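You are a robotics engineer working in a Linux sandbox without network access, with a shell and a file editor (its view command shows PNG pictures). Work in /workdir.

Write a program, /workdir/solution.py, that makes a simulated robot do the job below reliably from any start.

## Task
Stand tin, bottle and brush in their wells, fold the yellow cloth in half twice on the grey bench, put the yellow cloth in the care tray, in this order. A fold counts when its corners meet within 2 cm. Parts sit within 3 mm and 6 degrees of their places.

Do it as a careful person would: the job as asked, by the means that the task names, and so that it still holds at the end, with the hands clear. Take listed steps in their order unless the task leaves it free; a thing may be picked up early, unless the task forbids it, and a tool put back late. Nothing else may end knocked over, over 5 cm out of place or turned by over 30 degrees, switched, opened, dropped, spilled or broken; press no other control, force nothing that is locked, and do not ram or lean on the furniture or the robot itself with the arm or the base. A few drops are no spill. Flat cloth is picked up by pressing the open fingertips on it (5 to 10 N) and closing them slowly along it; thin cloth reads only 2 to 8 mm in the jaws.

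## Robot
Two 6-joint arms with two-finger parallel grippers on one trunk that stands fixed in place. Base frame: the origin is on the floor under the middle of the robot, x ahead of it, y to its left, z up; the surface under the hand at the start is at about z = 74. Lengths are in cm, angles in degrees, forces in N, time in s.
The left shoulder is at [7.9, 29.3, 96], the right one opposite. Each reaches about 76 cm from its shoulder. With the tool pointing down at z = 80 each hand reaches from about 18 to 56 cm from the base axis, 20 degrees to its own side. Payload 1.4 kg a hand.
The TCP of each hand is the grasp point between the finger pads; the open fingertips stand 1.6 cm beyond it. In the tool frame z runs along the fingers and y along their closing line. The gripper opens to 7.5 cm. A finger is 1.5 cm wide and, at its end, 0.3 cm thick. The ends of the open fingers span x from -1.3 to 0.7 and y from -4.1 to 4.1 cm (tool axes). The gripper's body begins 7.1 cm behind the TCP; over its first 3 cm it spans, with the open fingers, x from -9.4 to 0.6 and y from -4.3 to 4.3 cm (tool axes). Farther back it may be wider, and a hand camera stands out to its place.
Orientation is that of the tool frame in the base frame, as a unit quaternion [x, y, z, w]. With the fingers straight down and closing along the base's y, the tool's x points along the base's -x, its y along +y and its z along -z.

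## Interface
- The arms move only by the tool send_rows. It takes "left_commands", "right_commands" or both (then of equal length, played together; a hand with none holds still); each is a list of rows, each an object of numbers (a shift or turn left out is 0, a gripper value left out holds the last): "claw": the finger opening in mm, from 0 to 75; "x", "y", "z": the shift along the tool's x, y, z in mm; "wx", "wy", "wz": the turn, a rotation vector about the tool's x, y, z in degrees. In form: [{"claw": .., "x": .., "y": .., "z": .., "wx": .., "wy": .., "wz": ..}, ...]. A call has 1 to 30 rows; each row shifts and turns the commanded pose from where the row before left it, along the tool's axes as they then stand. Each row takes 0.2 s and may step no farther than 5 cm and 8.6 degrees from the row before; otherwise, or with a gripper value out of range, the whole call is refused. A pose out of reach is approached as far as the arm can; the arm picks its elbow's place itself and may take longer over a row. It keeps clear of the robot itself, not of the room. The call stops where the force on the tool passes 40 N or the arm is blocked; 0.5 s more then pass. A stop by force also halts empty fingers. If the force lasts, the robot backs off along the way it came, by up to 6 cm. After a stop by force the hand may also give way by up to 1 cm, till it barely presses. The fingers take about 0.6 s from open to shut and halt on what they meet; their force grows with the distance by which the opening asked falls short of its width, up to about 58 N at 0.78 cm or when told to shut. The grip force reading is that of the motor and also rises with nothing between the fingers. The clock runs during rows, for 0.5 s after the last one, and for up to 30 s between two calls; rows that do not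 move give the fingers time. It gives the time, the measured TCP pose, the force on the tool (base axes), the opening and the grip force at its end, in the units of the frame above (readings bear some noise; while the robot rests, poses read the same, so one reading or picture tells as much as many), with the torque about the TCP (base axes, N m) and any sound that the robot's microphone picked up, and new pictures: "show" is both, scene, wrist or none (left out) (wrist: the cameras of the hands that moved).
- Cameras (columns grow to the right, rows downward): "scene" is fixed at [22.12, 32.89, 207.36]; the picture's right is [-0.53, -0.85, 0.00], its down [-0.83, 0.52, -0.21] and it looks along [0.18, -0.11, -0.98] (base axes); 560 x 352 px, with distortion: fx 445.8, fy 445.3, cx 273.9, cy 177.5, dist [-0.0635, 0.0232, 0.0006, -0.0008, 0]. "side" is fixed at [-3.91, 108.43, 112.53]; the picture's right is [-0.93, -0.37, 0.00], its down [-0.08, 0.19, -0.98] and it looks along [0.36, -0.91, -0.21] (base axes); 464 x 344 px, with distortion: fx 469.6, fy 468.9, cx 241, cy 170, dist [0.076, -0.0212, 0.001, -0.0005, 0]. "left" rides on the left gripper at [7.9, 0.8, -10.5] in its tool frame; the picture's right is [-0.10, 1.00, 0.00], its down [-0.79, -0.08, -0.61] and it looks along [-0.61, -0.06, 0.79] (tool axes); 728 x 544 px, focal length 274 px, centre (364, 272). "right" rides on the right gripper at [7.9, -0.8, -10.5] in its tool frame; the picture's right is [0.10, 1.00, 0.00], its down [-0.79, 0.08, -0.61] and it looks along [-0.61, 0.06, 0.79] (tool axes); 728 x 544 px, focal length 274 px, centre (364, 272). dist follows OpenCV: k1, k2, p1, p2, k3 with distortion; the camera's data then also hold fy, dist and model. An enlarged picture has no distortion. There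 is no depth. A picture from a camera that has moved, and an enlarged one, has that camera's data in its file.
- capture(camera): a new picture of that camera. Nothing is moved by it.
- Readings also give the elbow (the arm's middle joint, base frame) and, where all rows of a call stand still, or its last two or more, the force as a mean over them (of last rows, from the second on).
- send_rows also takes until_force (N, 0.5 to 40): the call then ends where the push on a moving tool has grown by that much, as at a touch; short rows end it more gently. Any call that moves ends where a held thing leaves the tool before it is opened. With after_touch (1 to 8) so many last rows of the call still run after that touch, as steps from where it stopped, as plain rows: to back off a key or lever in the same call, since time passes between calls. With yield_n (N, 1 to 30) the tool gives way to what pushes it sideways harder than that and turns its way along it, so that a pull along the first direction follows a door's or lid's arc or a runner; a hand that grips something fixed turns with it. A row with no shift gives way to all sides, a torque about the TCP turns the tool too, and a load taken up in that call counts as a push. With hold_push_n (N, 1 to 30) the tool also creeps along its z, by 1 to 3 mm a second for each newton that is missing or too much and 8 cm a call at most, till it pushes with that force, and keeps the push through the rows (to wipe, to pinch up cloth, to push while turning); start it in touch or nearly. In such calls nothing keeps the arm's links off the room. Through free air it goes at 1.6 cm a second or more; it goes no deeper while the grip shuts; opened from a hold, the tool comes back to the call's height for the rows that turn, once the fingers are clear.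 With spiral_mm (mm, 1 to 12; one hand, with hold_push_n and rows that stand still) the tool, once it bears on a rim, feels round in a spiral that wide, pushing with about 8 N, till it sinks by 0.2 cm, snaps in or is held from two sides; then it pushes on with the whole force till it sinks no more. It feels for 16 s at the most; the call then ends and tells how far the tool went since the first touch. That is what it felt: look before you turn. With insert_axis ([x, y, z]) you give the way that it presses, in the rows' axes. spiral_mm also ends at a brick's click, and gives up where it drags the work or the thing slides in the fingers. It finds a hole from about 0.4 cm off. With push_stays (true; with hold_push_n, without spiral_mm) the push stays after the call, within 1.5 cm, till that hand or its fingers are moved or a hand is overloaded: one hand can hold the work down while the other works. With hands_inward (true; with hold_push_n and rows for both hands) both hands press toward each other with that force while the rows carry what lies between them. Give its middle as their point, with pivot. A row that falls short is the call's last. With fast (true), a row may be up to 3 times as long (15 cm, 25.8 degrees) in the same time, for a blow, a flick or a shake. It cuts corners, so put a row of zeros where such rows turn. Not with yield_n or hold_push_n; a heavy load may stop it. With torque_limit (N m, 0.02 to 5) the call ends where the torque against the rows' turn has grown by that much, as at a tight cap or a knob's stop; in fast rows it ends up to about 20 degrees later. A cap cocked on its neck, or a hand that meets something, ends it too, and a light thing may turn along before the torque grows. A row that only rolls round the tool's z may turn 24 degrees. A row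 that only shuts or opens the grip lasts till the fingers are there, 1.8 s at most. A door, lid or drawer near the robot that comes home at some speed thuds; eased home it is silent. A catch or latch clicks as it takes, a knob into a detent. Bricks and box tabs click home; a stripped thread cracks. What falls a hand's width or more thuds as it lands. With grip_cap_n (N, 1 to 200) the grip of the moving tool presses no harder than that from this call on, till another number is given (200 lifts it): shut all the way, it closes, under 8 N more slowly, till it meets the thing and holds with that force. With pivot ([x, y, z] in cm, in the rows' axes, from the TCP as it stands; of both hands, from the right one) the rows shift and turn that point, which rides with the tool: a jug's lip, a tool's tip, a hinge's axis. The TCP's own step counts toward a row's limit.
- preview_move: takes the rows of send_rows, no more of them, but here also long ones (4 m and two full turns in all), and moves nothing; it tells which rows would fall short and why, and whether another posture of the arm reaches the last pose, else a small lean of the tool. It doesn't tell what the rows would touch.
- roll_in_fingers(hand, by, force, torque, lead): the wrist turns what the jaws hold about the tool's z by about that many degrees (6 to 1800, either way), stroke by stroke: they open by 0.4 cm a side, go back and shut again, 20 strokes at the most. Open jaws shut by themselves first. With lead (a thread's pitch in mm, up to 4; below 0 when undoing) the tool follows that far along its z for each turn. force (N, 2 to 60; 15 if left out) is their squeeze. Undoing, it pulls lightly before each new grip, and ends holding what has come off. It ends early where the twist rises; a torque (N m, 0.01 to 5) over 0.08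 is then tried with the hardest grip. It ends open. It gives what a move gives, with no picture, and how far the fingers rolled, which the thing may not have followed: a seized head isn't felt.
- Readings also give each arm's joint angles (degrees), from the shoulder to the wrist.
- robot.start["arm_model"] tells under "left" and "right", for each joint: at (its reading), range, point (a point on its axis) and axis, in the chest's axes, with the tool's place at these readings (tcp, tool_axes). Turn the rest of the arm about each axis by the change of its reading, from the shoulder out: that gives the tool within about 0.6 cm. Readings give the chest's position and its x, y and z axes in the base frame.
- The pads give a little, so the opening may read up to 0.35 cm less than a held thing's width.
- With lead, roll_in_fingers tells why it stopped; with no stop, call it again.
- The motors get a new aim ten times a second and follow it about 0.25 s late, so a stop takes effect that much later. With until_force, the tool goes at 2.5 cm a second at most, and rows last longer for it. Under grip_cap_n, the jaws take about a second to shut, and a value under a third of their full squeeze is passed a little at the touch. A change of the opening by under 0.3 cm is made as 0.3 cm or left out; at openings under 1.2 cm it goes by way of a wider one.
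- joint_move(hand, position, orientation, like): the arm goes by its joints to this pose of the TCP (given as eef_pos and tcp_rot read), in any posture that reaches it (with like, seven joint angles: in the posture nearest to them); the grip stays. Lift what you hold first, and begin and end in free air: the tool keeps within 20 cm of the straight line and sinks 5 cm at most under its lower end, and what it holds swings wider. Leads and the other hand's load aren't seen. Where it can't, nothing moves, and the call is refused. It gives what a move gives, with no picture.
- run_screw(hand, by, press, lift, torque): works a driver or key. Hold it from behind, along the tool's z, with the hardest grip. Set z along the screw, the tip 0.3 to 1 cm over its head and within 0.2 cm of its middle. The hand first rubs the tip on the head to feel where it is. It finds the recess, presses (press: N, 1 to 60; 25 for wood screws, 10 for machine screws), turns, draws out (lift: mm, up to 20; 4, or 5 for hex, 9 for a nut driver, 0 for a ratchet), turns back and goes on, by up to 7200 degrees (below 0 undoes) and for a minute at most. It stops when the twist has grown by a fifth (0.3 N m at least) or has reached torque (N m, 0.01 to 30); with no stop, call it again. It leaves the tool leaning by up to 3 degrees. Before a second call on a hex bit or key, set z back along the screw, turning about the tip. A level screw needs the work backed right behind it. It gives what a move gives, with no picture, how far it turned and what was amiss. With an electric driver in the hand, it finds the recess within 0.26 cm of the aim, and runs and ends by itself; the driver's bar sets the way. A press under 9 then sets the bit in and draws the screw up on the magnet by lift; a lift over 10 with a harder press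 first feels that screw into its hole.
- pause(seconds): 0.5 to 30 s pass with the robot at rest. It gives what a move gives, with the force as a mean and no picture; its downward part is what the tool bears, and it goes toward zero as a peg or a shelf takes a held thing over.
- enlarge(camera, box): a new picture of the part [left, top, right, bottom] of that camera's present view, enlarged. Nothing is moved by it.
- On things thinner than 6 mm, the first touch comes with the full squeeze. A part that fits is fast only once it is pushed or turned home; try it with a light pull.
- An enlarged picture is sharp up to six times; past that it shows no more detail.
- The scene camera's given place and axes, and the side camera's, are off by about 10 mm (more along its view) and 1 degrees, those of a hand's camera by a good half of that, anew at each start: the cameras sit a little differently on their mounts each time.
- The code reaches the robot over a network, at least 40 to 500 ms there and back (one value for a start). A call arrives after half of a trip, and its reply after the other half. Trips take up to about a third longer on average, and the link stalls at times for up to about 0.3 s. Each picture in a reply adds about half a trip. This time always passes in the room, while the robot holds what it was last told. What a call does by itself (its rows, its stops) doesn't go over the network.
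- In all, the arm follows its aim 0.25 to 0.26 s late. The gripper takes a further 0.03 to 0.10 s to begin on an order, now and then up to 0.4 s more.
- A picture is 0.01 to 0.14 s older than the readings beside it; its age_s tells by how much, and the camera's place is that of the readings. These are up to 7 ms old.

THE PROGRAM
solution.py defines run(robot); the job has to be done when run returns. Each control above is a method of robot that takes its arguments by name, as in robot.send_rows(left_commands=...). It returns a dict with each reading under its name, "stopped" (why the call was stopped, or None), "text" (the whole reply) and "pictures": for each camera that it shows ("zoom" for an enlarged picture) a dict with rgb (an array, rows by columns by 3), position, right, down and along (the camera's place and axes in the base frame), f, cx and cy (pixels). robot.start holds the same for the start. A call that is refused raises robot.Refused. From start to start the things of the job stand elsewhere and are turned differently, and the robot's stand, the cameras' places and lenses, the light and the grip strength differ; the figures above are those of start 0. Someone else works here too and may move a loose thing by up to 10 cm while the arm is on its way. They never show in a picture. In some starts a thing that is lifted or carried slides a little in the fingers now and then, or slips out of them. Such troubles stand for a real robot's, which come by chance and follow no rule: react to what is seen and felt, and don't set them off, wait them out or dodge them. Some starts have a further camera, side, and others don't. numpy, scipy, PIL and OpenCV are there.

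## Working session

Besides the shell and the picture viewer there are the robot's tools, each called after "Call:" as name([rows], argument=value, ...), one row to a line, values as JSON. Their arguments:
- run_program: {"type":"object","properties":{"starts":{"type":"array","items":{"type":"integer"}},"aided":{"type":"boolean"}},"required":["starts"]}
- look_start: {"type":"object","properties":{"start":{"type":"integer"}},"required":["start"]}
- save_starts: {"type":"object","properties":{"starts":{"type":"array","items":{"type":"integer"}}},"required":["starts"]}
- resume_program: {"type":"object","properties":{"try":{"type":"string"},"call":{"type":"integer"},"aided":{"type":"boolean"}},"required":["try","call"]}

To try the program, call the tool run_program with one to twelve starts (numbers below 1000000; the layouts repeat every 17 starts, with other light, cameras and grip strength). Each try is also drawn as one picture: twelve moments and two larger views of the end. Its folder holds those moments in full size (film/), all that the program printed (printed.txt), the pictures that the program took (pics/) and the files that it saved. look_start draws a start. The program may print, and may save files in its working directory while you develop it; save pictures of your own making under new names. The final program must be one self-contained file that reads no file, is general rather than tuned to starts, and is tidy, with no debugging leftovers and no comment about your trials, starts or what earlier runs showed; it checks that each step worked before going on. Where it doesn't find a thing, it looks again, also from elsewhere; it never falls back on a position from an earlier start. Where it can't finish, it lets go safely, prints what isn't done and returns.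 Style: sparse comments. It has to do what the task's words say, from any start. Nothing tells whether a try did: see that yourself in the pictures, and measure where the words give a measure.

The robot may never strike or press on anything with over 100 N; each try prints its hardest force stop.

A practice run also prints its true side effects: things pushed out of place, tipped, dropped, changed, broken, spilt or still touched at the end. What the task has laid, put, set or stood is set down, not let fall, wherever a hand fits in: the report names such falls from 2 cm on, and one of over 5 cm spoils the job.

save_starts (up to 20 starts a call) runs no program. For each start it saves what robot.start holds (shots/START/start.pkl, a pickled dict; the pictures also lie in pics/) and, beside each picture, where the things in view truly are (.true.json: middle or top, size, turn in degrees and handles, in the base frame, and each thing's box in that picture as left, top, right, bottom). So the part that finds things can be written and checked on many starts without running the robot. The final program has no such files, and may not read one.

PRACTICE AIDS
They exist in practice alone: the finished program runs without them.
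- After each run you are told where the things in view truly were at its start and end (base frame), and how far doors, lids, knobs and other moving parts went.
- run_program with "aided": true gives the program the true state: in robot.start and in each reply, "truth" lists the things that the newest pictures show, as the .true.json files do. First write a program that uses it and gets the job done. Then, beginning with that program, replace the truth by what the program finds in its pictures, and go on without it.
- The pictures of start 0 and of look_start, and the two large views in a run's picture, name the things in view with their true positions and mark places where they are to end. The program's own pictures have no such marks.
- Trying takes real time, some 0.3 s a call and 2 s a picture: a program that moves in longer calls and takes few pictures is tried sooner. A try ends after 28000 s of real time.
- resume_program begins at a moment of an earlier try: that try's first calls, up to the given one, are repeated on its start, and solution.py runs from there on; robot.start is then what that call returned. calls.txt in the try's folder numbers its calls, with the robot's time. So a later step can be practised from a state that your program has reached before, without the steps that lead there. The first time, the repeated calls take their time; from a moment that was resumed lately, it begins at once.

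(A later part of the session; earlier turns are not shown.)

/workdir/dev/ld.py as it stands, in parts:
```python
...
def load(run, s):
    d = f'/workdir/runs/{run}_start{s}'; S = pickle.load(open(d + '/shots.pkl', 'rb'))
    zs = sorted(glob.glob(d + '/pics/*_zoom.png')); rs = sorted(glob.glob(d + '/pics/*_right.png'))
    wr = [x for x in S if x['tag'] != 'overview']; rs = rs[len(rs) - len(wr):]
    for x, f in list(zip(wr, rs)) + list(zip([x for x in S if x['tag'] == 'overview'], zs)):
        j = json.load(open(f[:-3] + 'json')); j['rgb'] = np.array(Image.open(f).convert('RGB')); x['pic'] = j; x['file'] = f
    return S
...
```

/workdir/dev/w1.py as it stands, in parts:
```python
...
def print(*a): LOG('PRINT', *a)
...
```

```bash
cd /workdir; sed -n '/the second fold/,$p' bak/src_l/i_folding.py; echo ==========M; sed -n '/the second fold/,/laying the cloth/p' bak/src_m/i_folding.py
```

```text
# ---------------------------------------------------------------- the second fold

END_INSET, END_DEPTH, END_HEM, END_ASIDE, WIPE = 3.0, 3.6, 1.2, 0.4, 0.9


def take_edge(rig, arm, corner, along, inward, inset, depth, thickness, force, facing=1):
    """Pinches up all layers of an edge, this far along it from a corner. Returns whether they are held."""
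    def scoop():
        return scoop_pose(arm, corner + inset * along, inward, bearing(facing * along), depth, thickness, range(0, 41, 5))

    hover(rig, {arm: scoop()}, 4, depth + 0.7)
    rig.settle([arm], 0.2, 0.7, 2)
    view = rig.look(arm)
    seen = cloth_corner(view, corner, -unit(inward + along), 3, 0.3)
    corner = corner if seen is None else seen
    point = corner + inset * along
    side = fit_side(cloth_outline(view, 0.3), point - 4 * along, point + 4 * along, 2)
    if side:
        corner = corner + crossing(side, (point, inward)) - point
    elif seen is None:
        return False
    press = Press(rig, {arm: scoop()}, force)
    press.shut({arm: inward}, LEAD)
    press.rise(3)
    if arm.opening < CLOTH_HELD:
        let_cloth_go(rig, {arm: inward})
        return False
    return True


def lay_in_four(rig, strip):
    """Brings the held end of the strip over on to its other end, and smooths it out."""
    arm, corner, way = rig.left, strip.corners[1], strip.right

    def follow(path, **options):
        end = corner + (END_INSET + END_ASIDE) * strip.far - (END_DEPTH + END_HEM) * way
        rig.move({arm: [carried(arm, pointing(bearing(strip.far)), end + out * way + height * UP) for out, height in path]}, **options)

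    follow([(-19, 7), (-13.5, 9.5), (-9, 9.5), (-5, 7)], step=1.2)
    seen = cloth_corner(rig.look(arm), corner, unit(way - strip.far), 3, 0.3)
    corner = corner if seen is None else seen
    follow([(-1.5, 4), (0, 2.5)], step=1.0)
    rig.settle([arm], 0.15, 1.0, 2)
    rig.grip([arm], [1.3, 2, 3, 4, 4, 4])
    follow([(0, WIPE), (8, WIPE), (9, 7)], step=0.8)


def fold_again(rig, strip):
    """Folds the strip from left to right. Returns the stack."""
    for attempt in range(4):
        if take_edge(rig, rig.left, strip.corners[0], strip.far, strip.right, END_INSET, END_DEPTH, 0.35, 12):
            lay_in_four(rig, strip)
            return see_sheet(rig, rig.left, strip.middle + strip.length / 4 * strip.right, strip.width, strip.width, ahead=bearing(strip.far))
        strip = see_sheet(rig, rig.left, strip.middle, strip.length, strip.width)
    raise Unfinished("the strip's end could not be picked up")


# ---------------------------------------------------------------- laying the cloth in the tray

CREASE_DEPTH, TOW_HEIGHT = 3.4, 4.5
THICK, LEAD = 0.2, 1.0


PINCH, TIP_DEPTH, CURVE, TIP_FORCE = "tip", 4.5, 10, 11


def take_tip(rig, arm, stack):
    """Pinches up the corner of the stack in which its creases meet. Returns whether it is held."""
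    corner, inward = stack.corners[2], -unit(stack.right + stack.far)

    def scoop():
        return scoop_pose(arm, corner, inward, bearing(inward) - 90, TIP_DEPTH, THICK, range(0, 41, 5))

    hover(rig, {arm: scoop()}, 4, TIP_DEPTH + 0.7)
    rig.settle([arm], 0.2, 0.7, 2)
    corner = cloth_corner(rig.look(arm), corner, -inward, 3.5, 0.3)
    if corner is None:
        return False
    press = Press(rig, {arm: scoop()}, TIP_FORCE)
    press.shut({arm: inward}, 0.7 * LEAD)
    press.rise(2.5)
    if arm.opening < CLOTH_HELD:
        let_cloth_go(rig, {arm: inward})
        return False
    return True


def lay_in_tray(rig, stack):
    """Tows the stack by its folded corner over the tray's rim, and lays it down in the bay."""
    arm = rig.right
    park(rig, rig.left)
    for attempt in range(3):
        stack = see_sheet(rig, arm, stack.middle, stack.length, stack.width, ahead=bearing(stack.far))
        if (take_tip(rig, arm, stack) if PINCH == "tip" else
                take_edge(rig, arm, stack.corners[2], -stack.far, -stack.right, 3.0, CREASE_DEPTH, THICK, 12, -1)):
            break
    else:
        raise Unfinished("the folded cloth could not be picked up")
    change = flat(*apply(rig.tray, np.r_[CLOTH_BAY, 0])[:2], bearing(rig.tray[:3, 0])) @ inverse(flat(*stack.middle[:2], bearing(stack.far)))
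    start, rotation = on_bench(tip_of(arm.pose)), change[:3, :3] @ pointing(bearing(arm.pose[:3, 1]) - 90, 10)
    way = unit(rig.tray[:3, 0] - rig.tray[:3, 1])
    end = apply(change, start) + 0.5 * way + TRAY_FLOOR * UP
    last = turn([0, 0, CURVE]) @ way
    rig.move({arm: [raised(arm, shifted(arm.pose, 0.5 * way), 4.5)]}, step=1.0, rest=0)
    path = [(13, TOW_HEIGHT), (4, 4.2), (1.5, 3.2), (0, 1.8)]
    if TOW_HEIGHT > 14:
        rig.move({arm: [carried(arm, rotation, start - back * way + height * UP) for back, height in ((3, 11), (12, 20), (13, 24))]}, step=1.2, rest=0)
        path, last = [(17, 24), (17, 19), (15.5, 16), (8, 10)] + path[1:], way
    rig.move({arm: [carried(arm, rotation, end - back * last + height * UP) for back, height in path]}, step=1.2)
    rig.settle([arm], 0.2, 1.0, 2)
    rig.grip([arm], [1.5, 2.5, 3, 3])
    rig.move({arm: [raised(arm, shifted(arm.pose, 0.5 * way), 14)]}, step=1.2)


def is_in_tray(rig):
    middle = apply(rig.tray, np.r_[CLOTH_BAY, 0])
    view = look_at(rig, rig.right, apply(flat(*middle[:2]), np.mgrid[-11:12:22, -11:12:22, 0:1].reshape(3, -1).T))
    tray = tray_in(rig, view)
    outline = apply(inverse(rig.tray if tray is None else tray), cloth_outline(view, 1.2))
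    return len(outline) > 100 and (np.abs(outline[:, :2] - CLOTH_BAY) < 11).all()


def folding_corner(rig):
    """The near right corner of the free part of the bench, between the robot and the tray."""
    near = find_edge(rig, on_bench([27, 22]), -AHEAD, 12, -70)[0]
    rim = apply(rig.tray, rectangle(TRAY_HALF, 2)[0] @ np.eye(3)[:2])[:, 1].max()
    return on_bench([max(near + 5, 30), max(rim + 4, -3)])
==========M
# ---------------------------------------------------------------- the second fold

END_INSET, END_DEPTH, END_HEM, END_ASIDE, WIPE = 6.0, 3.6, 0.5, -0.3, 1.1
END_YAW, END_ROLL, PAT_RIDGES, PAT_TIPS, PAT_DEPTH = 20, 30, 1, 1, 0.6


def pat(rig, arm, points, thickness):
    """Presses wrinkles flat at these points with the shut fingertips."""
    poses = [carried(arm, pointing(arm.toward(point)), on_bench(point, thickness)) for point in points]
    hover(rig, {arm: poses[0]}, 4, 0)
    for pose in poses:
        rig.move({arm: [shifted(pose, 2.5 * UP)]})
        rig.settle([arm], 0.25, 1.0, 1)
        rig.move({arm: [shifted(pose, height * UP) for height in (-PAT_DEPTH, -PAT_DEPTH, -PAT_DEPTH, 2.5)]}, step=0.7, rest=0)
    rig.move({arm: [shifted(poses[-1], 6 * UP)]}, rest=0)


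def take_end(rig, arm, strip):
    """Pinches up both layers of the strip's right end. Returns whether they are held."""
    corner, along, inward = strip.corners[1], strip.far, -strip.right

    def scoop():
        return scoop_pose(arm, corner + END_INSET * along, inward, bearing(along), END_DEPTH, 0.35, range(0, 41, 5))

    hover(rig, {arm: scoop()}, 4, END_DEPTH + 0.7)
    rig.settle([arm], 0.2, 0.7, 2)
    view = rig.look(arm)
    seen = cloth_corner(view, corner, -unit(inward + along), 3, 0.3)
    corner = corner if seen is None else seen
    point = corner + END_INSET * along
    side = fit_side(cloth_outline(view, 0.3), point - 4 * along, point + 4 * along, 2)
    if side:
        corner = corner + crossing(side, (point, inward)) - point
    elif seen is None:
        return False
    press = Press(rig, {arm: scoop()}, 12)
    press.shut({arm: inward}, LEAD)
    press.rise(3)
    if arm.opening < CLOTH_HELD:
        let_cloth_go(rig, {arm: inward})
        return False
    return True


def lay_in_four(rig, strip, draw):
    """Draws the strip this far by its held end, lays that end on the other one, and smooths it out."""
    arm, corner, far, half = rig.left, strip.corners[0], strip.far, strip.length / 2

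    def follow(path, **options):
        way = np.cross(UP, far)
        rig.move({arm: [carried(arm, turn(-roll * far) @ pointing(bearing(far) + yaw),
                                corner + (END_INSET + END_ASIDE) * far + (out - half) * way + height * UP)
                        for out, height, roll, yaw in path]}, **options)

    follow([(-10.5, 6.5, 15, 0), (-7.5, 10, 15, 0)], step=1.2, rest=0)
    corner = corner + draw * strip.right
    follow([(-8.5, 10, 20, 0), (-5.5, 11, END_ROLL, 0)], step=1.2, rest=0)
    for path, radius in (([(0, 12.8, END_ROLL, 0)], 7), ([(4, 11.8, END_ROLL, 0), (7, 8.8, END_ROLL, 0)], 2)):
        follow(path, step=1.2)
        view, way = rig.look(arm), np.cross(UP, far)
        seen = cloth_corner(view, corner, unit(way - far), radius, 0.3)
        corner = corner if seen is None else seen
        side = fit_side(cloth_outline(view, 0.3), corner, corner + 13 * far, radius / 2)
        if side and seen is not None:
            far = side[1]
            corner = corner + (side[0] - corner) @ np.cross(UP, far) * np.cross(UP, far)
    last = half - END_DEPTH - END_HEM
    for yaw in TWISTS:
        follow([(last - 1.5, TWIST_HEIGHT, END_ROLL, yaw)], step=1.0)
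        note("TWIST")
    follow([(last - 0.7, 4, END_ROLL / 2, 0), (last, 2.5, 0, 0)], step=1.0)
    rig.settle([arm], 0.15, 1.0, 2)
    rig.grip([arm], [1.3, 2, 3, 4, 4, 4])
    follow([(last, WIPE, 0, 0), (last + 7, WIPE, 0, 0), (last + 8, 7, 0, 0)], step=0.8)
    return corner, far


TWISTS, TWIST_HEIGHT = (45, -45), 6.5


def note(tag):
    pass


def smooth(rig, arm, strokes, height):
    """Brushes along these strokes with the shut fingertips."""
    for start, end in strokes:
        rotation = pointing(bearing(end - start) - 90)
        rig.move({arm: [carried(arm, rotation, on_bench(start, z)) for z in (6, 2.5)]}, opening=0)
        rig.move({arm: [carried(arm, rotation, on_bench(point, z)) for point, z in ((start, height), (end, height), (end, 6))]}, step=0.8, rest=0)


def fold_again(rig, strip, place):
    """Folds the strip from right to left, with the crease at this place. Returns the stack."""
    if PAT_RIDGES:
        pat(rig, rig.left, [corner + 2.3 * strip.far + 2 * side * strip.right for corner, side in zip(strip.corners, (1, -1))], 0.25)
    for attempt in range(4):
        if take_end(rig, rig.left, strip):
            corner, far = lay_in_four(rig, strip, (place - strip.middle) @ strip.right)
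            inward = far + np.cross(far, UP)
            if PAT_TIPS:
                pat(rig, rig.left, [corner + 0.9 * inward], 0.5)
            return see_sheet(rig, rig.left, corner + strip.width / 2 * inward, strip.width, strip.width, ahead=bearing(far))
        strip = see_sheet(rig, rig.left, strip.middle, strip.length, strip.width)
    raise Unfinished("the strip's end could not be picked up")


# ---------------------------------------------------------------- laying the cloth in the tray
```

```bash
cd /workdir; sed -n '/^ASKEW/,$p' bak/src_o/i_folding.py; echo ======F; sed -n '/the second fold/,/^def lay_in_tray/p' bak/src_g/i_folding.py; cat bak/src_g/j_job.py | head -30
```

```text
======F
# ---------------------------------------------------------------- the second fold

END_INSET, END_DEPTH, END_RISE, END_FORCE, END_HEM, END_DRAG, ROLL, LOW = 3.0, 4.2, 0.35, 12, 2.8, 15, 0, 9


def take_edge(rig, arm, corner, along, inward, inset, depth, rise, force):
    """Pinches up all layers of an edge, this far along it from a corner. Returns whether they are held."""
    for look in (True, False):
        pose = scoop_pose(arm, corner + inset * along, inward, bearing(along), depth, rise, range(0, 41, 5))
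        if look:
            hover(rig, {arm: pose}, 4, depth + 0.7)
            rig.settle([arm], 0.2, 0.7, 2)
            view = rig.look(arm)
            seen = cloth_corner(view, corner, -unit(inward + along) if inset else -inward, 3, 0.3)
            corner = corner if seen is None else seen
            point = corner + inset * along
            side = inset and fit_side(cloth_outline(view, 0.3), point - 4 * along, point + 4 * along, 2)
            if side:
                corner = corner + crossing(side, (point, inward)) - point
    press = Press(rig, {arm: pose}, force)
    press.shut({arm: inward})
    press.rise(3)
    return arm.opening > CLOTH_HELD


def lay_in_four(rig, strip, corner):
    """Turns the strip over, drags its free end to this corner, and brings the held end back on to it."""
    arm, way, drop = rig.left, -LEFT, strip.length - END_DEPTH + 0.5

    def follow(point, way, path, yaw=None, **options):
        rotation = pointing(bearing(way) + 90 if yaw is None else yaw)
        rig.move({arm: [carried(arm, rotation, point + out * way + height * UP) for out, height in path]}, **options)

    def held(corner, way):
        return corner + END_INSET * np.cross(UP, way) + END_HEM * way

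    # The strip trails askew behind a hand that holds it off its middle.
    drag = turn([0, 0, -np.degrees((strip.width / 2 - END_INSET) / 18)]) @ way
    end = held(corner, way) + (drop - 4) * way
    if ROLL:
        follow(end, drag, [(-drop - END_DRAG - 8, 8), (-drop - END_DRAG - 16, ROLL)], 0, step=1.5, rest=2)
        follow(end, drag, [(-drop - END_DRAG, ROLL), (-END_DRAG - 5, LOW), (0, LOW)], 0, step=1.2, rest=2)
    else:
        follow(on_bench(tip_of(arm.pose)), way, [(1, 7), (3, 16), (3, 25), (3, drop + 5)], step=1.2, rest=0)
        follow(end, drag, [(-drop - END_DRAG, drop + 4)], 0, step=1.5, rest=8)
        follow(end, drag, [(-drop - END_DRAG + 3, drop), (-drop - END_DRAG + 10, drop - 5), (-END_DRAG - 3, LOW), (0, LOW)], 0, step=1.2, rest=2)
    LOOKED(rig, corner, way)
    for stop, radius in (((15, 11.5), 9), ((8, 9.5), 5), ((4, 6.3), 3)):
        follow(held(corner, way), way, [stop], step=1.0)
        view, along = rig.look(arm), np.cross(UP, way)
        seen = cloth_corner(view, corner, -unit(way + along), radius, 0.3)
        if seen is not None:
            corner = seen
            side = fit_side(cloth_outline(view, 0.3), corner + 0.5 * along, corner + 14 * along, 2.5)
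            way = np.cross(side[1], UP) if side and radius > 3 else way
    if seen is None:
        raise Unfinished("the strip's free end was not seen")
    follow(held(corner, way), way, [(2.2, 4.5), (0.5, 2.9), (0, 2.1)], step=1.0)
    rig.settle([arm], 0.15, 1.0, 2)
    let_cloth_go(rig, {arm: way}, 4.5)
    return corner + strip.width / 2 * (way + np.cross(UP, way)), way


def LOOKED(rig, corner, way):
    pass


def fold_again(rig, middle, size, hand, place, way):
    """Folds the strip into a stack with its middle at this place. Returns its middle and the way to its crease."""
    park(rig, rig.right)
    for attempt in range(4):
        strip = see_sheet(rig, rig.left, middle, size, size / 2, 4.0)
        if take_edge(rig, rig.left, strip.corners[int(hand < 0)], strip.far, hand * strip.right, END_INSET, END_DEPTH, END_RISE, END_FORCE):
            return lay_in_four(rig, strip, place - size / 4 * (way + hand * np.cross(UP, way)))
        middle = strip.middle
    raise Unfinished("the cloth could not be folded a second time")


# ---------------------------------------------------------------- laying the cloth in the tray

LIFT, CREASE_DEPTH, CREASE_RISE, CREASE_FORCE, BY_CORNER = 5.5, 3.4, 1.0, 9, False


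def lay_in_tray(rig, middle, right, size):cat: bak/src_g/j_job.py: No such file or directory
```

```bash
cd /workdir; python3 -c "
import json,glob
for t in json.load(open(sorted(glob.glob('shots/5/pics/*scene.true.json'))[0])): 
    if 'cloth' in str(t): print(t)
" 2>&1 | head -5; ls runs | sed 's/_.*//' | uniq -c | tr '\n' ';'; echo; grep -H -E "max [0-2]\.[0-9]" runs/*/dbg.txt | cut -c1-220 | head -80
```

```text
      1 002;      1 003;      1 004;      1 005;      1 006;      6 007;      3 008;      2 009;      4 010;     12 011;     12 012;     12 013;      2 014;     12 015;     10 016;     12 017;      3 018;      3 019;     12 020;     12 021;      6 022;      6 023;      1 024;     12 025;     12 026;     10 027;      8 028;     12 029;     12 030;      5 031;      8 032;      6 033;      8 034;     12 035;     12 036;      1 037;      1 038;     12 039;     12 040;     12 041;     12 042;     12 043;     12 044;     12 045;     12 046;     12 047;     12 048;     12 049;     12 050;     12 051;     12 052;     12 053;      1 054;     12 055;     12 056;      1 057;     12 058;     12 059;      1 060;     12 061;      1 062;      1 063;     12 064;      1 065;      1 066;
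runs/011_start5/dbg.txt:GAPS2 (2.6, 0.45, 1) [-0.59 -1.16  1.5  -1.73 -0.27  1.5  -1.59 -1.18  1.2 ] max 2.3
runs/012_start0/dbg.txt:GAPS_fold2 [-0.09 -0.3   0.7  -1.44  0.84  0.9  -2.07  1.62  1.2 ] max 2.8
runs/013_start5/dbg.txt:GAPS_tray [-0.7 -0.4  1.1 -0.5 -1.2  0.7  1.2  0.6  0.7 -0.1  1.1  1.1] max 2.6
runs/015_start2/dbg.txt:GAPS_down [ 0.   0.9  0.2 -1.2  0.5 -0.1  0.3  0.2 -0.1  0.8 -1.5  0. ] max 2.8
runs/015_start2/dbg.txt:GAPS_fold2 [ 0.   0.8  0.2 -1.2  0.5 -0.1  0.3  0.1 -0.1  0.8 -1.5  0. ] max 2.8
runs/015_start3/dbg.txt:GAPS_down [ 0.6  0.5 -0.   0.6  0.3 -0.2 -1.  -0.1 -0.2 -0.3 -0.7  0.3] max 1.7
runs/015_start6/dbg.txt:GAPS_down [-0.5  0.4 -0.1 -1.1 -0.2  0.1  0.2 -0.2 -0.1  1.4  0.   0.1] max 2.5
runs/015_start6/dbg.txt:GAPS_fold2 [-0.5  0.3 -0.1 -1.1 -0.3  0.1  0.2 -0.2 -0.1  1.4  0.1  0.1] max 2.5
runs/015_start7/dbg.txt:GAPS_fold2 [-0.   1.6 -0.1 -1.1 -1.  -0.1  0.5 -0.8 -0.1  0.7  0.3  0.3] max 2.8
runs/017_start1/dbg.txt:GAPS2 down [ 0.6 -0.3  0.3 -0.   0.8  0.1 -0.6  1.9  1.7  2.3  1.   1.6] end [ 0.4 -0.6  0.3 -0.4  0.6  0.1 -1.2  1.   1.5  0.9  0.1  1.8] max 2.6
runs/032_start1/dbg.txt:GAPS2 held [1.1, 1.0, 1.6, 0.0, -0.2, 1.4] free [0.9, -0.1, 0.4, 1.4, -0.7, 0.1] max 2.3
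runs/032_start1/dbg.txt:PAT2 held [1.1, 1.1, 1.7, -0.1, -0.1, 1.4] free [0.9, -0.0, 0.4, 1.4, -0.7, 0.1] max 2.4
runs/032_start3/dbg.txt:GAPS2 held [1.2, -0.9, 1.1, 0.5, 0.1, 0.8] free [0.9, -0.4, 0.1, 1.1, 0.1, 0.1] max 1.4
runs/032_start3/dbg.txt:PAT2 held [1.2, -0.9, 1.1, 0.5, 0.1, 0.8] free [0.9, -0.4, 0.1, 1.1, 0.1, 0.1] max 1.4
runs/032_start4/dbg.txt:GAPS2 held [0.1, -1.4, 1.6, -0.9, -0.3, 1.6] free [-0.1, -0.9, 0.2, -0.1, -0.7, 0.1] max 1.7
runs/032_start4/dbg.txt:PAT2 held [0.0, -1.5, 1.6, -0.9, -0.5, 1.4] free [-0.1, -1.0, 0.2, -0.1, -0.7, 0.1] max 1.7
runs/032_start9/dbg.txt:GAPS2 held [0.5, -1.2, 0.9, -0.0, 0.2, 0.8] free [-0.2, -1.8, 0.1, 0.3, -1.1, 0.1] max 2.1
runs/032_start9/dbg.txt:PAT2 held [0.5, -1.2, 0.9, -0.0, 0.2, 0.8] free [-0.2, -1.8, 0.1, 0.3, -1.1, 0.1] max 2.1
runs/035_start1/dbg.txt:LAY_IN_FOUR ('TL,TR,BL', [-1.1, -0.4, 0.8, 1.0, -0.5, 0.1, -1.1, 1.0, 0.1], 'max 2.6')
runs/035_start1/dbg.txt:TAKE_CREASE (True, 0.33, ('TL,TR,BL', [-0.6, -0.8, 0.2, 1.0, -0.4, 0.1, -1.1, 0.6, 0.1], 'max 2.4'))
runs/035_start3/dbg.txt:TAKE_CREASE (True, 0.34, ('TL,TR,BL', [-0.7, -1.7, 0.1, 1.3, -0.4, 0.1, -1.2, 0.0, 0.1], 'max 2.6'))
runs/035_start4/dbg.txt:LAY_IN_FOUR ('TL,TR,BL', [0.2, -0.6, 0.4, 2.5, 0.0, 0.1, -0.1, 0.1, 0.2], 'max 2.6')
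runs/035_start4/dbg.txt:TAKE_CREASE (True, 0.36, ('TL,TR,BL', [1.8, -0.3, 0.5, 2.4, 0.3, 0.1, 0.6, 0.3, 0.4], 'max 2.5'))
runs/035_start4/dbg.txt:LAY_IN_TRAY (('TL,TR,BL', [2.8, -0.7, 1.1, 2.2, -0.1, 0.7, 1.6, 0.2, 1.1], 'max 2.9'), 'at', [-6.8, 14.4, 0.9])
runs/040_start0/dbg.txt:LAY_IN_FOUR (('hT', [1.6, -1.8, 0.0], 'hB', [1.8, 0.5, 0.3], 'fT', [2.0, -1.5, 0.1], 'max 2.5'), 'dir -119')
runs/040_start3/dbg.txt:LAY_IN_FOUR (('hT', [-0.0, -0.6, 0.3], 'hB', [0.6, 1.4, 0.1], 'fT', [0.6, -0.2, -0.2], 'max 2.1'), 'dir -95')
runs/040_start3/dbg.txt:TAKE_EDGE (True, 0.22, ('hT', [0.0, -0.2, 0.1], 'hB', [-0.0, 2.2, 0.1], 'fT', [0.6, -0.2, 0.0], 'max 2.5'))
runs/042_start11/dbg.txt:LAY_IN_FOUR (('hT', [-1.8, 0.2, 1.5], 'hB', [-0.2, 0.5, 1.6], 'fT', [-0.2, -0.2, 0.1], 'max 2.3'), 'dir -100')
runs/042_start11/dbg.txt:TAKE_EDGE (True, 0.33, ('hT', [-1.7, -0.9, 0.8], 'hB', [-0.9, 0.3, 1.7], 'fT', [-0.3, -0.2, 0.1], 'max 2.1'))
runs/042_start6/dbg.txt:LAY_IN_FOUR (('hT', [-0.5, -0.7, 1.2], 'hB', [-0.1, 0.9, 0.1], 'fT', [1.7, -0.2, 0.0], 'max 2.5'), 'dir -101')
runs/042_start6/dbg.txt:TAKE_EDGE (True, 0.31, ('hT', [1.3, -0.8, 0.0], 'hB', [0.5, 1.2, 0.2], 'fT', [1.7, -0.1, 0.0], 'max 2.1'))
runs/042_start6/dbg.txt:LAY_IN_TRAY (('hT', [1.4, -1.5, -0.1], 'hB', [1.2, 1.1, 0.2], 'fT', [1.6, -0.5, 0.0], 'max 2.6'), 'at', [-5.7, 13.7, 0.8])
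runs/043_start0/dbg.txt:LAY_IN_FOUR (('hT', [-0.3, -0.4, 0.7], 'hB', [-0.1, 1.1, 0.3], 'fT', [1.0, 0.1, -0.1], 'max 1.6'), 'dir -84')
runs/043_start0/dbg.txt:TAKE_EDGE (True, 0.34, ('hT', [0.4, -0.3, 0.8], 'hB', [0.3, 1.2, 0.4], 'fT', [0.9, 0.2, -0.1], 'max 1.6'))
runs/043_start0/dbg.txt:LAY_IN_TRAY (('hT', [-0.0, 0.4, 0.2], 'hB', [0.3, 1.8, 0.1], 'fT', [0.5, 0.2, -0.3], 'max 1.8'), 'at', [-8.7, 12.9, 1.0])
runs/043_start3/dbg.txt:LAY_IN_FOUR (('hT', [0.2, -1.5, -0.1], 'hB', [0.2, 0.2, 0.2], 'fT', [0.9, -1.1, 0.0], 'max 1.7'), 'dir -97')
runs/043_start3/dbg.txt:TAKE_EDGE (True, 0.34, ('hT', [1.2, -1.3, 0.0], 'hB', [0.6, 0.4, 0.2], 'fT', [1.3, -0.8, -0.1], 'max 1.8'))
runs/043_start3/dbg.txt:LAY_IN_TRAY (('hT', [0.7, -1.1, 0.1], 'hB', [0.7, 0.3, 0.1], 'fT', [0.6, -0.9, -0.1], 'max 1.4'), 'at', [-7.1, 13.6, 0.9])
runs/043_start6/dbg.txt:LAY_IN_FOUR (('hT', [0.2, -1.2, 2.0], 'hB', [0.2, 0.5, 0.2], 'fT', [1.0, -0.7, -0.1], 'max 2.5'), 'dir -89')
runs/043_start6/dbg.txt:TAKE_EDGE (True, 0.31, ('hT', [1.0, -1.5, 0.5], 'hB', [0.3, -0.0, 0.1], 'fT', [1.0, -0.6, -0.2], 'max 1.9'))
runs/043_start6/dbg.txt:LAY_IN_TRAY (('hT', [1.0, -1.4, 0.5], 'hB', [0.5, 0.1, 0.1], 'fT', [0.6, -0.6, -0.1], 'max 1.8'), 'at', [-8.4, 12.4, 1.0])
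runs/043_start8/dbg.txt:TAKE_EDGE (True, 0.31, ('hT', [0.6, -1.1, -0.2], 'hB', [1.5, 1.6, 0.1], 'fT', [0.9, -0.5, -0.2], 'max 2.9'))
runs/043_start8/dbg.txt:LAY_IN_TRAY (('hT', [1.1, -1.1, 0.0], 'hB', [1.8, 1.3, 0.1], 'fT', [0.3, -0.3, -0.2], 'max 2.5'), 'at', [-5.9, 14.7, 0.9])
runs/043_start9/dbg.txt:LAY_IN_FOUR (('hT', [-0.6, 0.3, 0.3], 'hB', [-0.4, 2.0, -0.1], 'fT', [0.6, -0.5, -0.2], 'max 2.7'), 'dir -89')
runs/043_start9/dbg.txt:TAKE_EDGE (True, 0.93, ('hT', [0.3, -0.2, 0.2], 'hB', [0.1, 1.5, 0.1], 'fT', [0.6, -0.5, -0.2], 'max 2.1'))
runs/043_start9/dbg.txt:LAY_IN_TRAY (('hT', [0.6, -0.4, -0.2], 'hB', [0.1, 1.4, 0.1], 'fT', [0.3, -0.3, -0.2], 'max 1.9'), 'at', [-7.9, 13.8, 0.8])
runs/045_start51/dbg.txt:LAY_IN_FOUR (('hT', [-0.7, -1.5, -0.1], 'hB', [-1.1, 0.1, -0.1], 'fT', [0.5, -0.4, -0.1], 'max 1.7'), 'dir -89')
runs/045_start51/dbg.txt:TAKE_EDGE (True, 0.33, ('hT', [0.3, -1.7, -0.1], 'hB', [-0.6, -0.2, 0.2], 'fT', [0.6, -0.3, -0.1], 'max 1.8'))
runs/045_start51/dbg.txt:IS_IN_TRAY (np.True_, ('hT', [-0.3, -1.6, -0.2], 'hB', [-0.4, -0.2, 0.1], 'fT', [0.3, -0.5, -0.2], 'max 1.6'), 'at', [-7.2, 12.8, 0.8])
runs/045_start51/dbg.txt:END ([('tin', [-0.1, 0.0, 0.0], 0), ('bottle', [-0.1, 0.0, 0.0], 0), ('brush', [-0.2, 0.0, 0.0], 0, 0)], 'tray', [-1.7, 0.3]) ('hT', [-0.3, -1.6, -0.2], 'hB', [-0.4, -0.2, 0.1], 'fT', [0.3, -0.5,
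runs/045_start54/dbg.txt:LAY_IN_FOUR (('hT', [0.5, -1.5, 0.0], 'hB', [-0.1, -0.6, 0.1], 'fT', [0.2, -0.7, -0.1], 'max 1.6'), 'dir -91')
runs/045_start54/dbg.txt:TAKE_EDGE (True, 0.87, ('hT', [1.6, -2.4, -0.2], 'hB', [0.7, -0.7, 0.0], 'fT', [0.3, -0.7, -0.2], 'max 2.9'))
runs/045_start57/dbg.txt:TAKE_EDGE (True, 0.29, ('hT', [1.6, -2.5, -0.2], 'hB', [0.8, -1.0, 0.1], 'fT', [0.4, -0.8, -0.1], 'max 2.9'))
runs/045_start61/dbg.txt:LAY_IN_FOUR (('hT', [0.3, -2.2, 0.0], 'hB', [-0.2, -0.4, 0.2], 'fT', [0.2, -0.5, -0.1], 'max 2.2'), 'dir -92')
runs/045_start63/dbg.txt:LAY_IN_FOUR (('hT', [-0.2, -1.6, -0.2], 'hB', [-0.7, 0.2, 0.0], 'fT', [0.1, -0.4, 0.0], 'max 1.9'), 'dir -93')
runs/045_start63/dbg.txt:TAKE_EDGE (True, 0.33, ('hT', [0.0, -2.1, -0.2], 'hB', [-0.5, 0.1, 0.1], 'fT', [0.2, -0.4, -0.1], 'max 2.3'))
runs/045_start63/dbg.txt:IS_IN_TRAY (np.True_, ('hT', [-0.2, -2.2, -0.2], 'hB', [-0.5, 0.1, 0.1], 'fT', [-0.3, -0.4, -0.2], 'max 2.3'), 'at', [-5.2, 13.8, 0.8])
runs/045_start63/dbg.txt:END ([('tin', [-0.1, 0.0, 0.0], 0), ('bottle', [0.0, 0.0, 0.0], 0), ('brush', [-0.1, 0.2, 0.0], 0, 0)], 'tray', [0.0, 0.0]) ('hT', [-0.2, -2.2, -0.2], 'hB', [-0.5, 0.1, 0.1], 'fT', [-0.3, -0.4, -
runs/045_start65/dbg.txt:LAY_IN_FOUR (('hT', [0.3, -2.0, -0.2], 'hB', [-0.0, -0.3, 0.1], 'fT', [0.4, -0.6, -0.1], 'max 2.0'), 'dir -89')
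runs/045_start66/dbg.txt:LAY_IN_FOUR (('hT', [-0.4, -2.4, -0.2], 'hB', [-0.5, -0.6, -0.1], 'fT', [0.5, -0.6, -0.2], 'max 2.4'), 'dir -88')
runs/045_start66/dbg.txt:TAKE_EDGE (True, 1.06, ('hT', [0.5, -2.5, -0.2], 'hB', [0.2, -0.9, -0.1], 'fT', [0.5, -0.6, -0.2], 'max 2.6'))
runs/045_start66/dbg.txt:IS_IN_TRAY (np.True_, ('hT', [0.7, -2.8, -0.1], 'hB', [0.5, -1.2, 0.0], 'fT', [0.1, -0.6, -0.2], 'max 2.9'), 'at', [-5.8, 14.2, 0.8])
runs/045_start66/dbg.txt:END ([('tin', [-0.1, -0.1, 0.0], 0), ('bottle', [-0.0, -0.1, 0.0], 0), ('brush', [0.1, -0.1, 0.0], 0, 0)], 'tray', [0.0, 0.0]) ('hT', [0.7, -2.8, -0.1], 'hB', [0.5, -1.2, 0.0], 'fT', [0.1, -0.6, 
runs/045_start67/dbg.txt:LAY_IN_FOUR (('hT', [0.7, -1.5, -0.2], 'hB', [0.2, 0.2, 0.1], 'fT', [0.2, -0.0, -0.2], 'max 1.8'), 'dir -89')
runs/045_start67/dbg.txt:TAKE_EDGE (True, 0.31, ('hT', [1.3, -1.5, -0.2], 'hB', [0.8, -0.0, 0.1], 'fT', [0.2, 0.1, -0.2], 'max 2.0'))
runs/045_start67/dbg.txt:IS_IN_TRAY (np.True_, ('hT', [1.3, -1.8, -0.2], 'hB', [1.1, -0.5, 0.1], 'fT', [0.1, -0.0, -0.2], 'max 2.2'), 'at', [-5.9, 14.2, 0.8])
runs/045_start67/dbg.txt:END ([('tin', [-0.1, -0.1, 0.0], 0), ('bottle', [0.1, -0.1, 0.0], 0), ('brush', [0.1, 0.0, 0.0], 0, 0)], 'tray', [0.0, 0.0]) ('hT', [1.3, -1.8, -0.2], 'hB', [1.1, -0.5, 0.1], 'fT', [0.1, -0.0, -0
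runs/046_start0/dbg.txt:LAY_IN_FOUR (('hT', [0.0, 0.0, 0.3], 'hB', [-0.8, 0.4, 0.0], 'fT', [0.3, 2.1, 0.0], 'max 2.1'), 'dir -87')
runs/046_start1/dbg.txt:LAY_IN_FOUR (('hT', [1.1, 1.2, 1.2], 'hB', [0.5, 0.3, 0.5], 'fT', [1.2, 1.4, 0.0], 'max 2.0'), 'dir -83')
runs/046_start1/dbg.txt:TAKE_EDGE (True, 0.36, ('hT', [1.0, 1.2, 0.7], 'hB', [0.3, 0.4, 0.4], 'fT', [1.1, 1.4, 0.0], 'max 1.7'))
runs/046_start1/dbg.txt:IS_IN_TRAY (False, ('hT', [1.4, 0.3, 0.5], 'hB', [0.5, 0.3, 0.2], 'fT', [1.2, 1.4, 0.0], 'max 1.8'), 'at', [-4.2, 13.2, 0.9])
runs/046_start1/dbg.txt:END ([('tin', [-24.5, 25.7, -0.6], 0), ('bottle', [-15.2, -1.1, -0.6], 0), ('brush', [-13.2, 1.6, -0.6], 0, -88)], 'tray', [0.0, 0.0]) ('hT', [1.4, 0.3, 0.5], 'hB', [0.5, 0.3, 0.2], 'fT', [1.2, 1.
runs/046_start10/dbg.txt:LAY_IN_FOUR (('hT', [0.5, -0.3, 0.3], 'hB', [-0.1, 0.0, 0.2], 'fT', [0.2, 2.3, 0.0], 'max 2.6'), 'dir -84')
runs/046_start11/dbg.txt:LAY_IN_FOUR (('hT', [0.7, -0.8, 0.4], 'hB', [-0.1, -0.6, 0.1], 'fT', [0.4, 1.4, 0.0], 'max 2.3'), 'dir -91')
runs/046_start11/dbg.txt:TAKE_EDGE (True, 0.33, ('hT', [0.9, -1.0, 0.2], 'hB', [0.1, -0.9, 0.0], 'fT', [0.2, 1.4, 0.0], 'max 2.5'))
runs/046_start11/dbg.txt:IS_IN_TRAY (True, ('hT', [0.9, -0.8, 0.3], 'hB', [0.1, -0.6, 0.0], 'fT', [0.3, 1.4, 0.0], 'max 2.3'), 'at', [-5.8, 15.6, 0.2])
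runs/046_start11/dbg.txt:END ([('tin', [-25.8, 35.5, -0.6], 0), ('bottle', [-17.0, 15.6, -0.6], 0), ('brush', [-16.8, 18.4, -0.6], 0, 53)], 'tray', [2.6, -16.0]) ('hT', [0.9, -0.8, 0.3], 'hB', [0.1, -0.6, 0.0], 'fT', [0.
runs/046_start2/dbg.txt:LAY_IN_FOUR (('hT', [0.3, 0.4, 0.4], 'hB', [-0.4, 0.9, 0.2], 'fT', [0.3, 1.9, 0.0], 'max 1.9'), 'dir -89')
runs/046_start2/dbg.txt:TAKE_EDGE (False, 3.79, ('hT', [0.3, 0.4, 0.4], 'hB', [-0.4, 0.9, 0.2], 'fT', [0.3, 1.9, 0.0], 'max 1.9'))
runs/046_start2/dbg.txt:TAKE_EDGE (False, 3.82, ('hT', [0.3, 0.3, 0.3], 'hB', [-0.5, 0.8, 0.2], 'fT', [0.2, 1.9, 0.0], 'max 1.9'))
```

```bash
cd /workdir; sed -n '/^def turn_strip/,$p' bak/src_o/i_folding.py; cat dev/ksum.sh; ls dev; ls runs/064_start5
```

```text
def turn_strip(rig, strip, middle, angle):
    """Turns the strip clockwise and slides it to this middle, with a fingertip near each end."""
    paths = {arm: [carried(arm, pointing(yaw + part * share * angle, 25), apply(place, [ahead, arm.side * (11.5 + TAUT * share), 0]))
                   for share, place in turning_places(strip, middle, angle)]
             for arm, ahead, yaw, part in ((rig.left, 1.5, 20, 0.8), (rig.right, -1.5, 95, 0.5))}
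    slide_along(rig, paths, 2)
    rig.move({rig.right: [shifted(rig.right.pose, 6 * UP - 12 * LEFT)]}, rest=0)


END_LEANS, ASKEW = (30, 35), 12
END_DEPTH, END_HEM, END_ROLL, END_LOW, ARC, BACK = 3.0, 0.0, 30, 1.8, 6, 21.5


def fold_over(rig, poses, strip, crease):
    """Draws the strip back by its held end till its middle is this far ahead, and lays that end on the other."""
    way, across, hem = strip.far, -strip.right, END_DEPTH + END_HEM
    span = norm((tip_of(poses[rig.left]) - tip_of(poses[rig.right]))[:2])
    corners = dict(zip(rig.arms, strip.corners[[3, 2]] - max(strip.middle[0] - crease, 0) / way[0] * way))

    def follow(path, **options):
        middle = sum(corners.values()) / 2
        change = turn([0, 0, bearing(way) - bearing(strip.far)])
        rig.move({arm: [carried(arm, turn(share * END_ROLL * across) @ change @ poses[arm][:3, :3],
                                middle + arm.side * span / 2 * across - short * way + height * UP) for short, height, share in path]
                  for arm in rig.arms}, **options)

    follow([(BACK, 6.5, 0), (17, ARC + 0.5, 0.3)], step=1.2, rest=0)
    seen = set()
    for stop in ((12, ARC, 0.7), (hem + 4, 0.75 * ARC, 1)):
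        follow([stop], step=1.0)
        note("STOP")
        for arm in rig.arms:
            corner = cloth_corner(rig.look(arm), corners[arm], unit(arm.side * across + way), 3 if arm in seen else 6)
            if corner is not None:
                corners[arm] = corner
                seen.add(arm)
        across = unit(corners[rig.left] - corners[rig.right])
        way = np.cross(across, UP)
    follow([(hem + 1.2, END_LOW + 1.0, 1), (hem, END_LOW, 1)], step=1.0)
    rig.settle(rig.arms, 0.15, 1.0, 2)
    note("LAID")
    let_cloth_go(rig, dict.fromkeys(rig.arms, -way), 3.0)
    return sum(corners.values()) / 2 - 7.5 * way


def fold_again(rig, strip, place):
    """Turns the strip to point ahead, and folds it so that its crease lies at this place. Returns the stack."""
    length, width = strip.length, strip.width
    pat(rig, rig.left, [corner + 2.3 * strip.far + 2 * side * strip.right for corner, side in zip(strip.corners[1::-1], (-1, 1))], 0.25)
    middle = place + 16.5 * np.r_[heading(ASKEW), 0]
    turn_strip(rig, strip, middle, ASKEW - 90 - bearing(strip.far))
    return fold_turned(rig, middle, place, length, width)


def fold_turned(rig, middle, place, length, width):
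    for attempt in range(4):
        park(rig, rig.right)
        strip = see_sheet(rig, rig.left, middle, width, length, ahead=ASKEW)
        poses = take_corners(rig, dict(zip(rig.arms, strip.corners)), END_DEPTH, 0.25, END_LEANS)
        if poses is not None:
            laid = fold_over(rig, poses, strip, place[0])
            park(rig, rig.right)
            return see_sheet(rig, rig.left, laid, width, length / 2, ahead=ASKEW)
    raise Unfinished("the cloth could not be folded a second time")


# ---------------------------------------------------------------- laying the cloth in the tray

TOW_HEIGHT, STACK_TURN, STACK_FORCE = 4.5, -90, 6
THICK, LEAD = 0.4, 1.0
TIP_DEPTH, CURVE, TIP_FORCE = 4.8, 10, 10


def turn_stack(rig, stack, middle, angle):
    """Turns the stack under the open fingertips of the left hand, and slides it to this middle."""
    arm, places = rig.left, turning_places(stack, middle, angle)
    yaw = arm.toward(middle) - angle / 2
    for lean in range(0, 31, 5):
        path = [tip_pose(apply(place, 0.5 * UP), pointing(yaw + share * angle, lean)) for share, place in places]
        if all(arm.reaches(pose, 0.6) for pose in path):
            return slide_along(rig, {arm: path}, 4, 7.4, STACK_FORCE)
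    raise Unfinished("the folded cloth lies out of reach")


def take_tip(rig, arm, stack):
    """Pinches up the stack's far right corner. Returns whether it is held."""
    corner, inward = stack.corners[2], -unit(stack.right + stack.far)

    def scoop():
        return scoop_pose(arm, corner, inward, bearing(inward) - 90, TIP_DEPTH, THICK, range(0, 41, 5))

    hover(rig, {arm: scoop()}, 6, TIP_DEPTH + 0.7)
    rig.settle([arm], 0.2, 0.7, 2)
    outline = cloth_outline(rig.look(arm), 0.4)
    near = outline[np.linalg.norm(outline - corner, axis=1) < 3.5]
    if len(near) > 15:
        corner = corner + ((near - corner) @ inward).min() * inward
    press = Press(rig, {arm: scoop()}, TIP_FORCE)
    press.shut({arm: inward}, 0.7 * LEAD)
    press.rise(2.5)
    if arm.opening < CLOTH_HELD:
        let_cloth_go(rig, {arm: inward})
        return False
    return True


def lay_in_tray(rig, stack, place):
    """Turns the stack's open corner to the tray, tows it by that corner over the rim, and lays it down in the bay."""
    arm = rig.right
    turn_stack(rig, stack, place, STACK_TURN - bearing(stack.far))
    park(rig, rig.left)
    for attempt in range(3):
        stack = see_sheet(rig, arm, place, 15, 15)
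        if take_tip(rig, arm, stack):
            break
    else:
        raise Unfinished("the folded cloth could not be picked up")
    change = flat(*apply(rig.tray, np.r_[CLOTH_BAY, 0])[:2], bearing(rig.tray[:3, 0])) @ inverse(flat(*stack.middle[:2], bearing(stack.far)))
    start, rotation = on_bench(tip_of(arm.pose)), change[:3, :3] @ pointing(bearing(arm.pose[:3, 1]) - 90, 10)
    way = unit(rig.tray[:3, 0] - rig.tray[:3, 1])
    end = apply(change, start) + 0.5 * way + TRAY_FLOOR * UP
    last = turn([0, 0, CURVE]) @ way
    rig.move({arm: [raised(arm, shifted(arm.pose, 0.5 * way), 4.5)]}, step=1.0, rest=0)
    path = [(13, TOW_HEIGHT), (4, 4.2), (1.5, 3.2), (0, 1.8)]
    rig.move({arm: [carried(arm, rotation, end - back * last + height * UP) for back, height in path]}, step=1.2)
    rig.settle([arm], 0.2, 1.0, 2)
    note("TOWED")
    rig.grip([arm], [1.5, 2.5, 3, 3])
    rig.move({arm: [raised(arm, shifted(arm.pose, 0.5 * way), 14)]}, step=1.2)


def is_in_tray(rig):
    middle = apply(rig.tray, np.r_[CLOTH_BAY, 0])
    view = look_at(rig, rig.right, apply(flat(*middle[:2]), np.mgrid[-11:12:22, -11:12:22, 0:1].reshape(3, -1).T))
    tray = tray_in(rig, view)
    outline = apply(inverse(rig.tray if tray is None else tray), cloth_outline(view, 1.2))
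    return len(outline) > 100 and (np.abs(outline[:, :2] - CLOTH_BAY) < 11).all()


def free_corner(rig):
    """The near right corner of the free part of the bench, between its edge and the tray."""
    near = find_edge(rig, on_bench([27, 22]), -AHEAD, 12, -70)[0]
    rim = apply(rig.tray, rectangle(TRAY_HALF, 2)[0] @ np.eye(3)[:2])[:, 1].max()
    return on_bench([max(near, 26), max(rim, -7)])
#!/bin/bash
for d in $(ls -d runs/$1_start* | sort -t t -k3 -n); do echo "== ${d#*start} $(grep '^V ' $d/dbg.txt | sed 's/END_//g')"; grep -E "^(${2:-LAY_IN_TWO|OPENED|LAY_IN_FOUR|TAKE_TIP|IS_IN}|UNF|PRINT Not.*[a-z]\)\.)|Error" $d/dbg.txt | sed -E 's/[][(),{}:]//g; s/ True//; s/LAY_IN_//; s/IS_IN_//; s/TAKE_//' | tr -d "'" | cut -c1-150; done
IM.pkl
X.pkl
after.py
after2.py
base.py
build.sh
c1.py
c2.py
cal.pkl
cal2.pkl
cat.py
cl0.py
cl1.py
cl2.py
cl3.py
cl4.py
cl5.py
cl6.py
cl7.py
cl8.py
dbg.py
fit0.py
k1.py
k2.py
k3.py
k4.py
ksum.sh
last.py
ld.py
ld2.py
lib0.py
mont.py
nop.py
obs0.pkl
p1.py
p2.py
pick.py
pnp0.py
psum.sh
r0.py
r1.py
r2.py
r3.py
r4.py
r5.py
states.py
states.sh
sum.sh
t1.py
t10.py
t11.py
t12.py
t13.py
t14.py
t15.py
t16.py
t17.py
t18.py
t19.py
t2.py
t20.py
t21.py
t22.py
t23.py
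t24.py
t25.py
t3.py
t4.py
t5.py
t6.py
t7.py
t8.py
t9.py
t_inner.py
t_steer.py
tile.py
v1.py
v2.py
v3.py
v4.py
v5.py
v6.py
v7.py
v8.py
v9.py
w1.py
wsum.sh
x1.py
x10.py
x11.py
x12.py
x13.py
x14.py
x15.py
x16.py
x2.py
x3.py
x4.py
x5.py
x6.py
x7.py
x8.py
x9.py
y1.py
y2.py
y3.py
y4.py
calls.txt
dbg.txt
film
film.png
four.state
pics
printed.txt
shots.pkl
solution.py
turned.state
```

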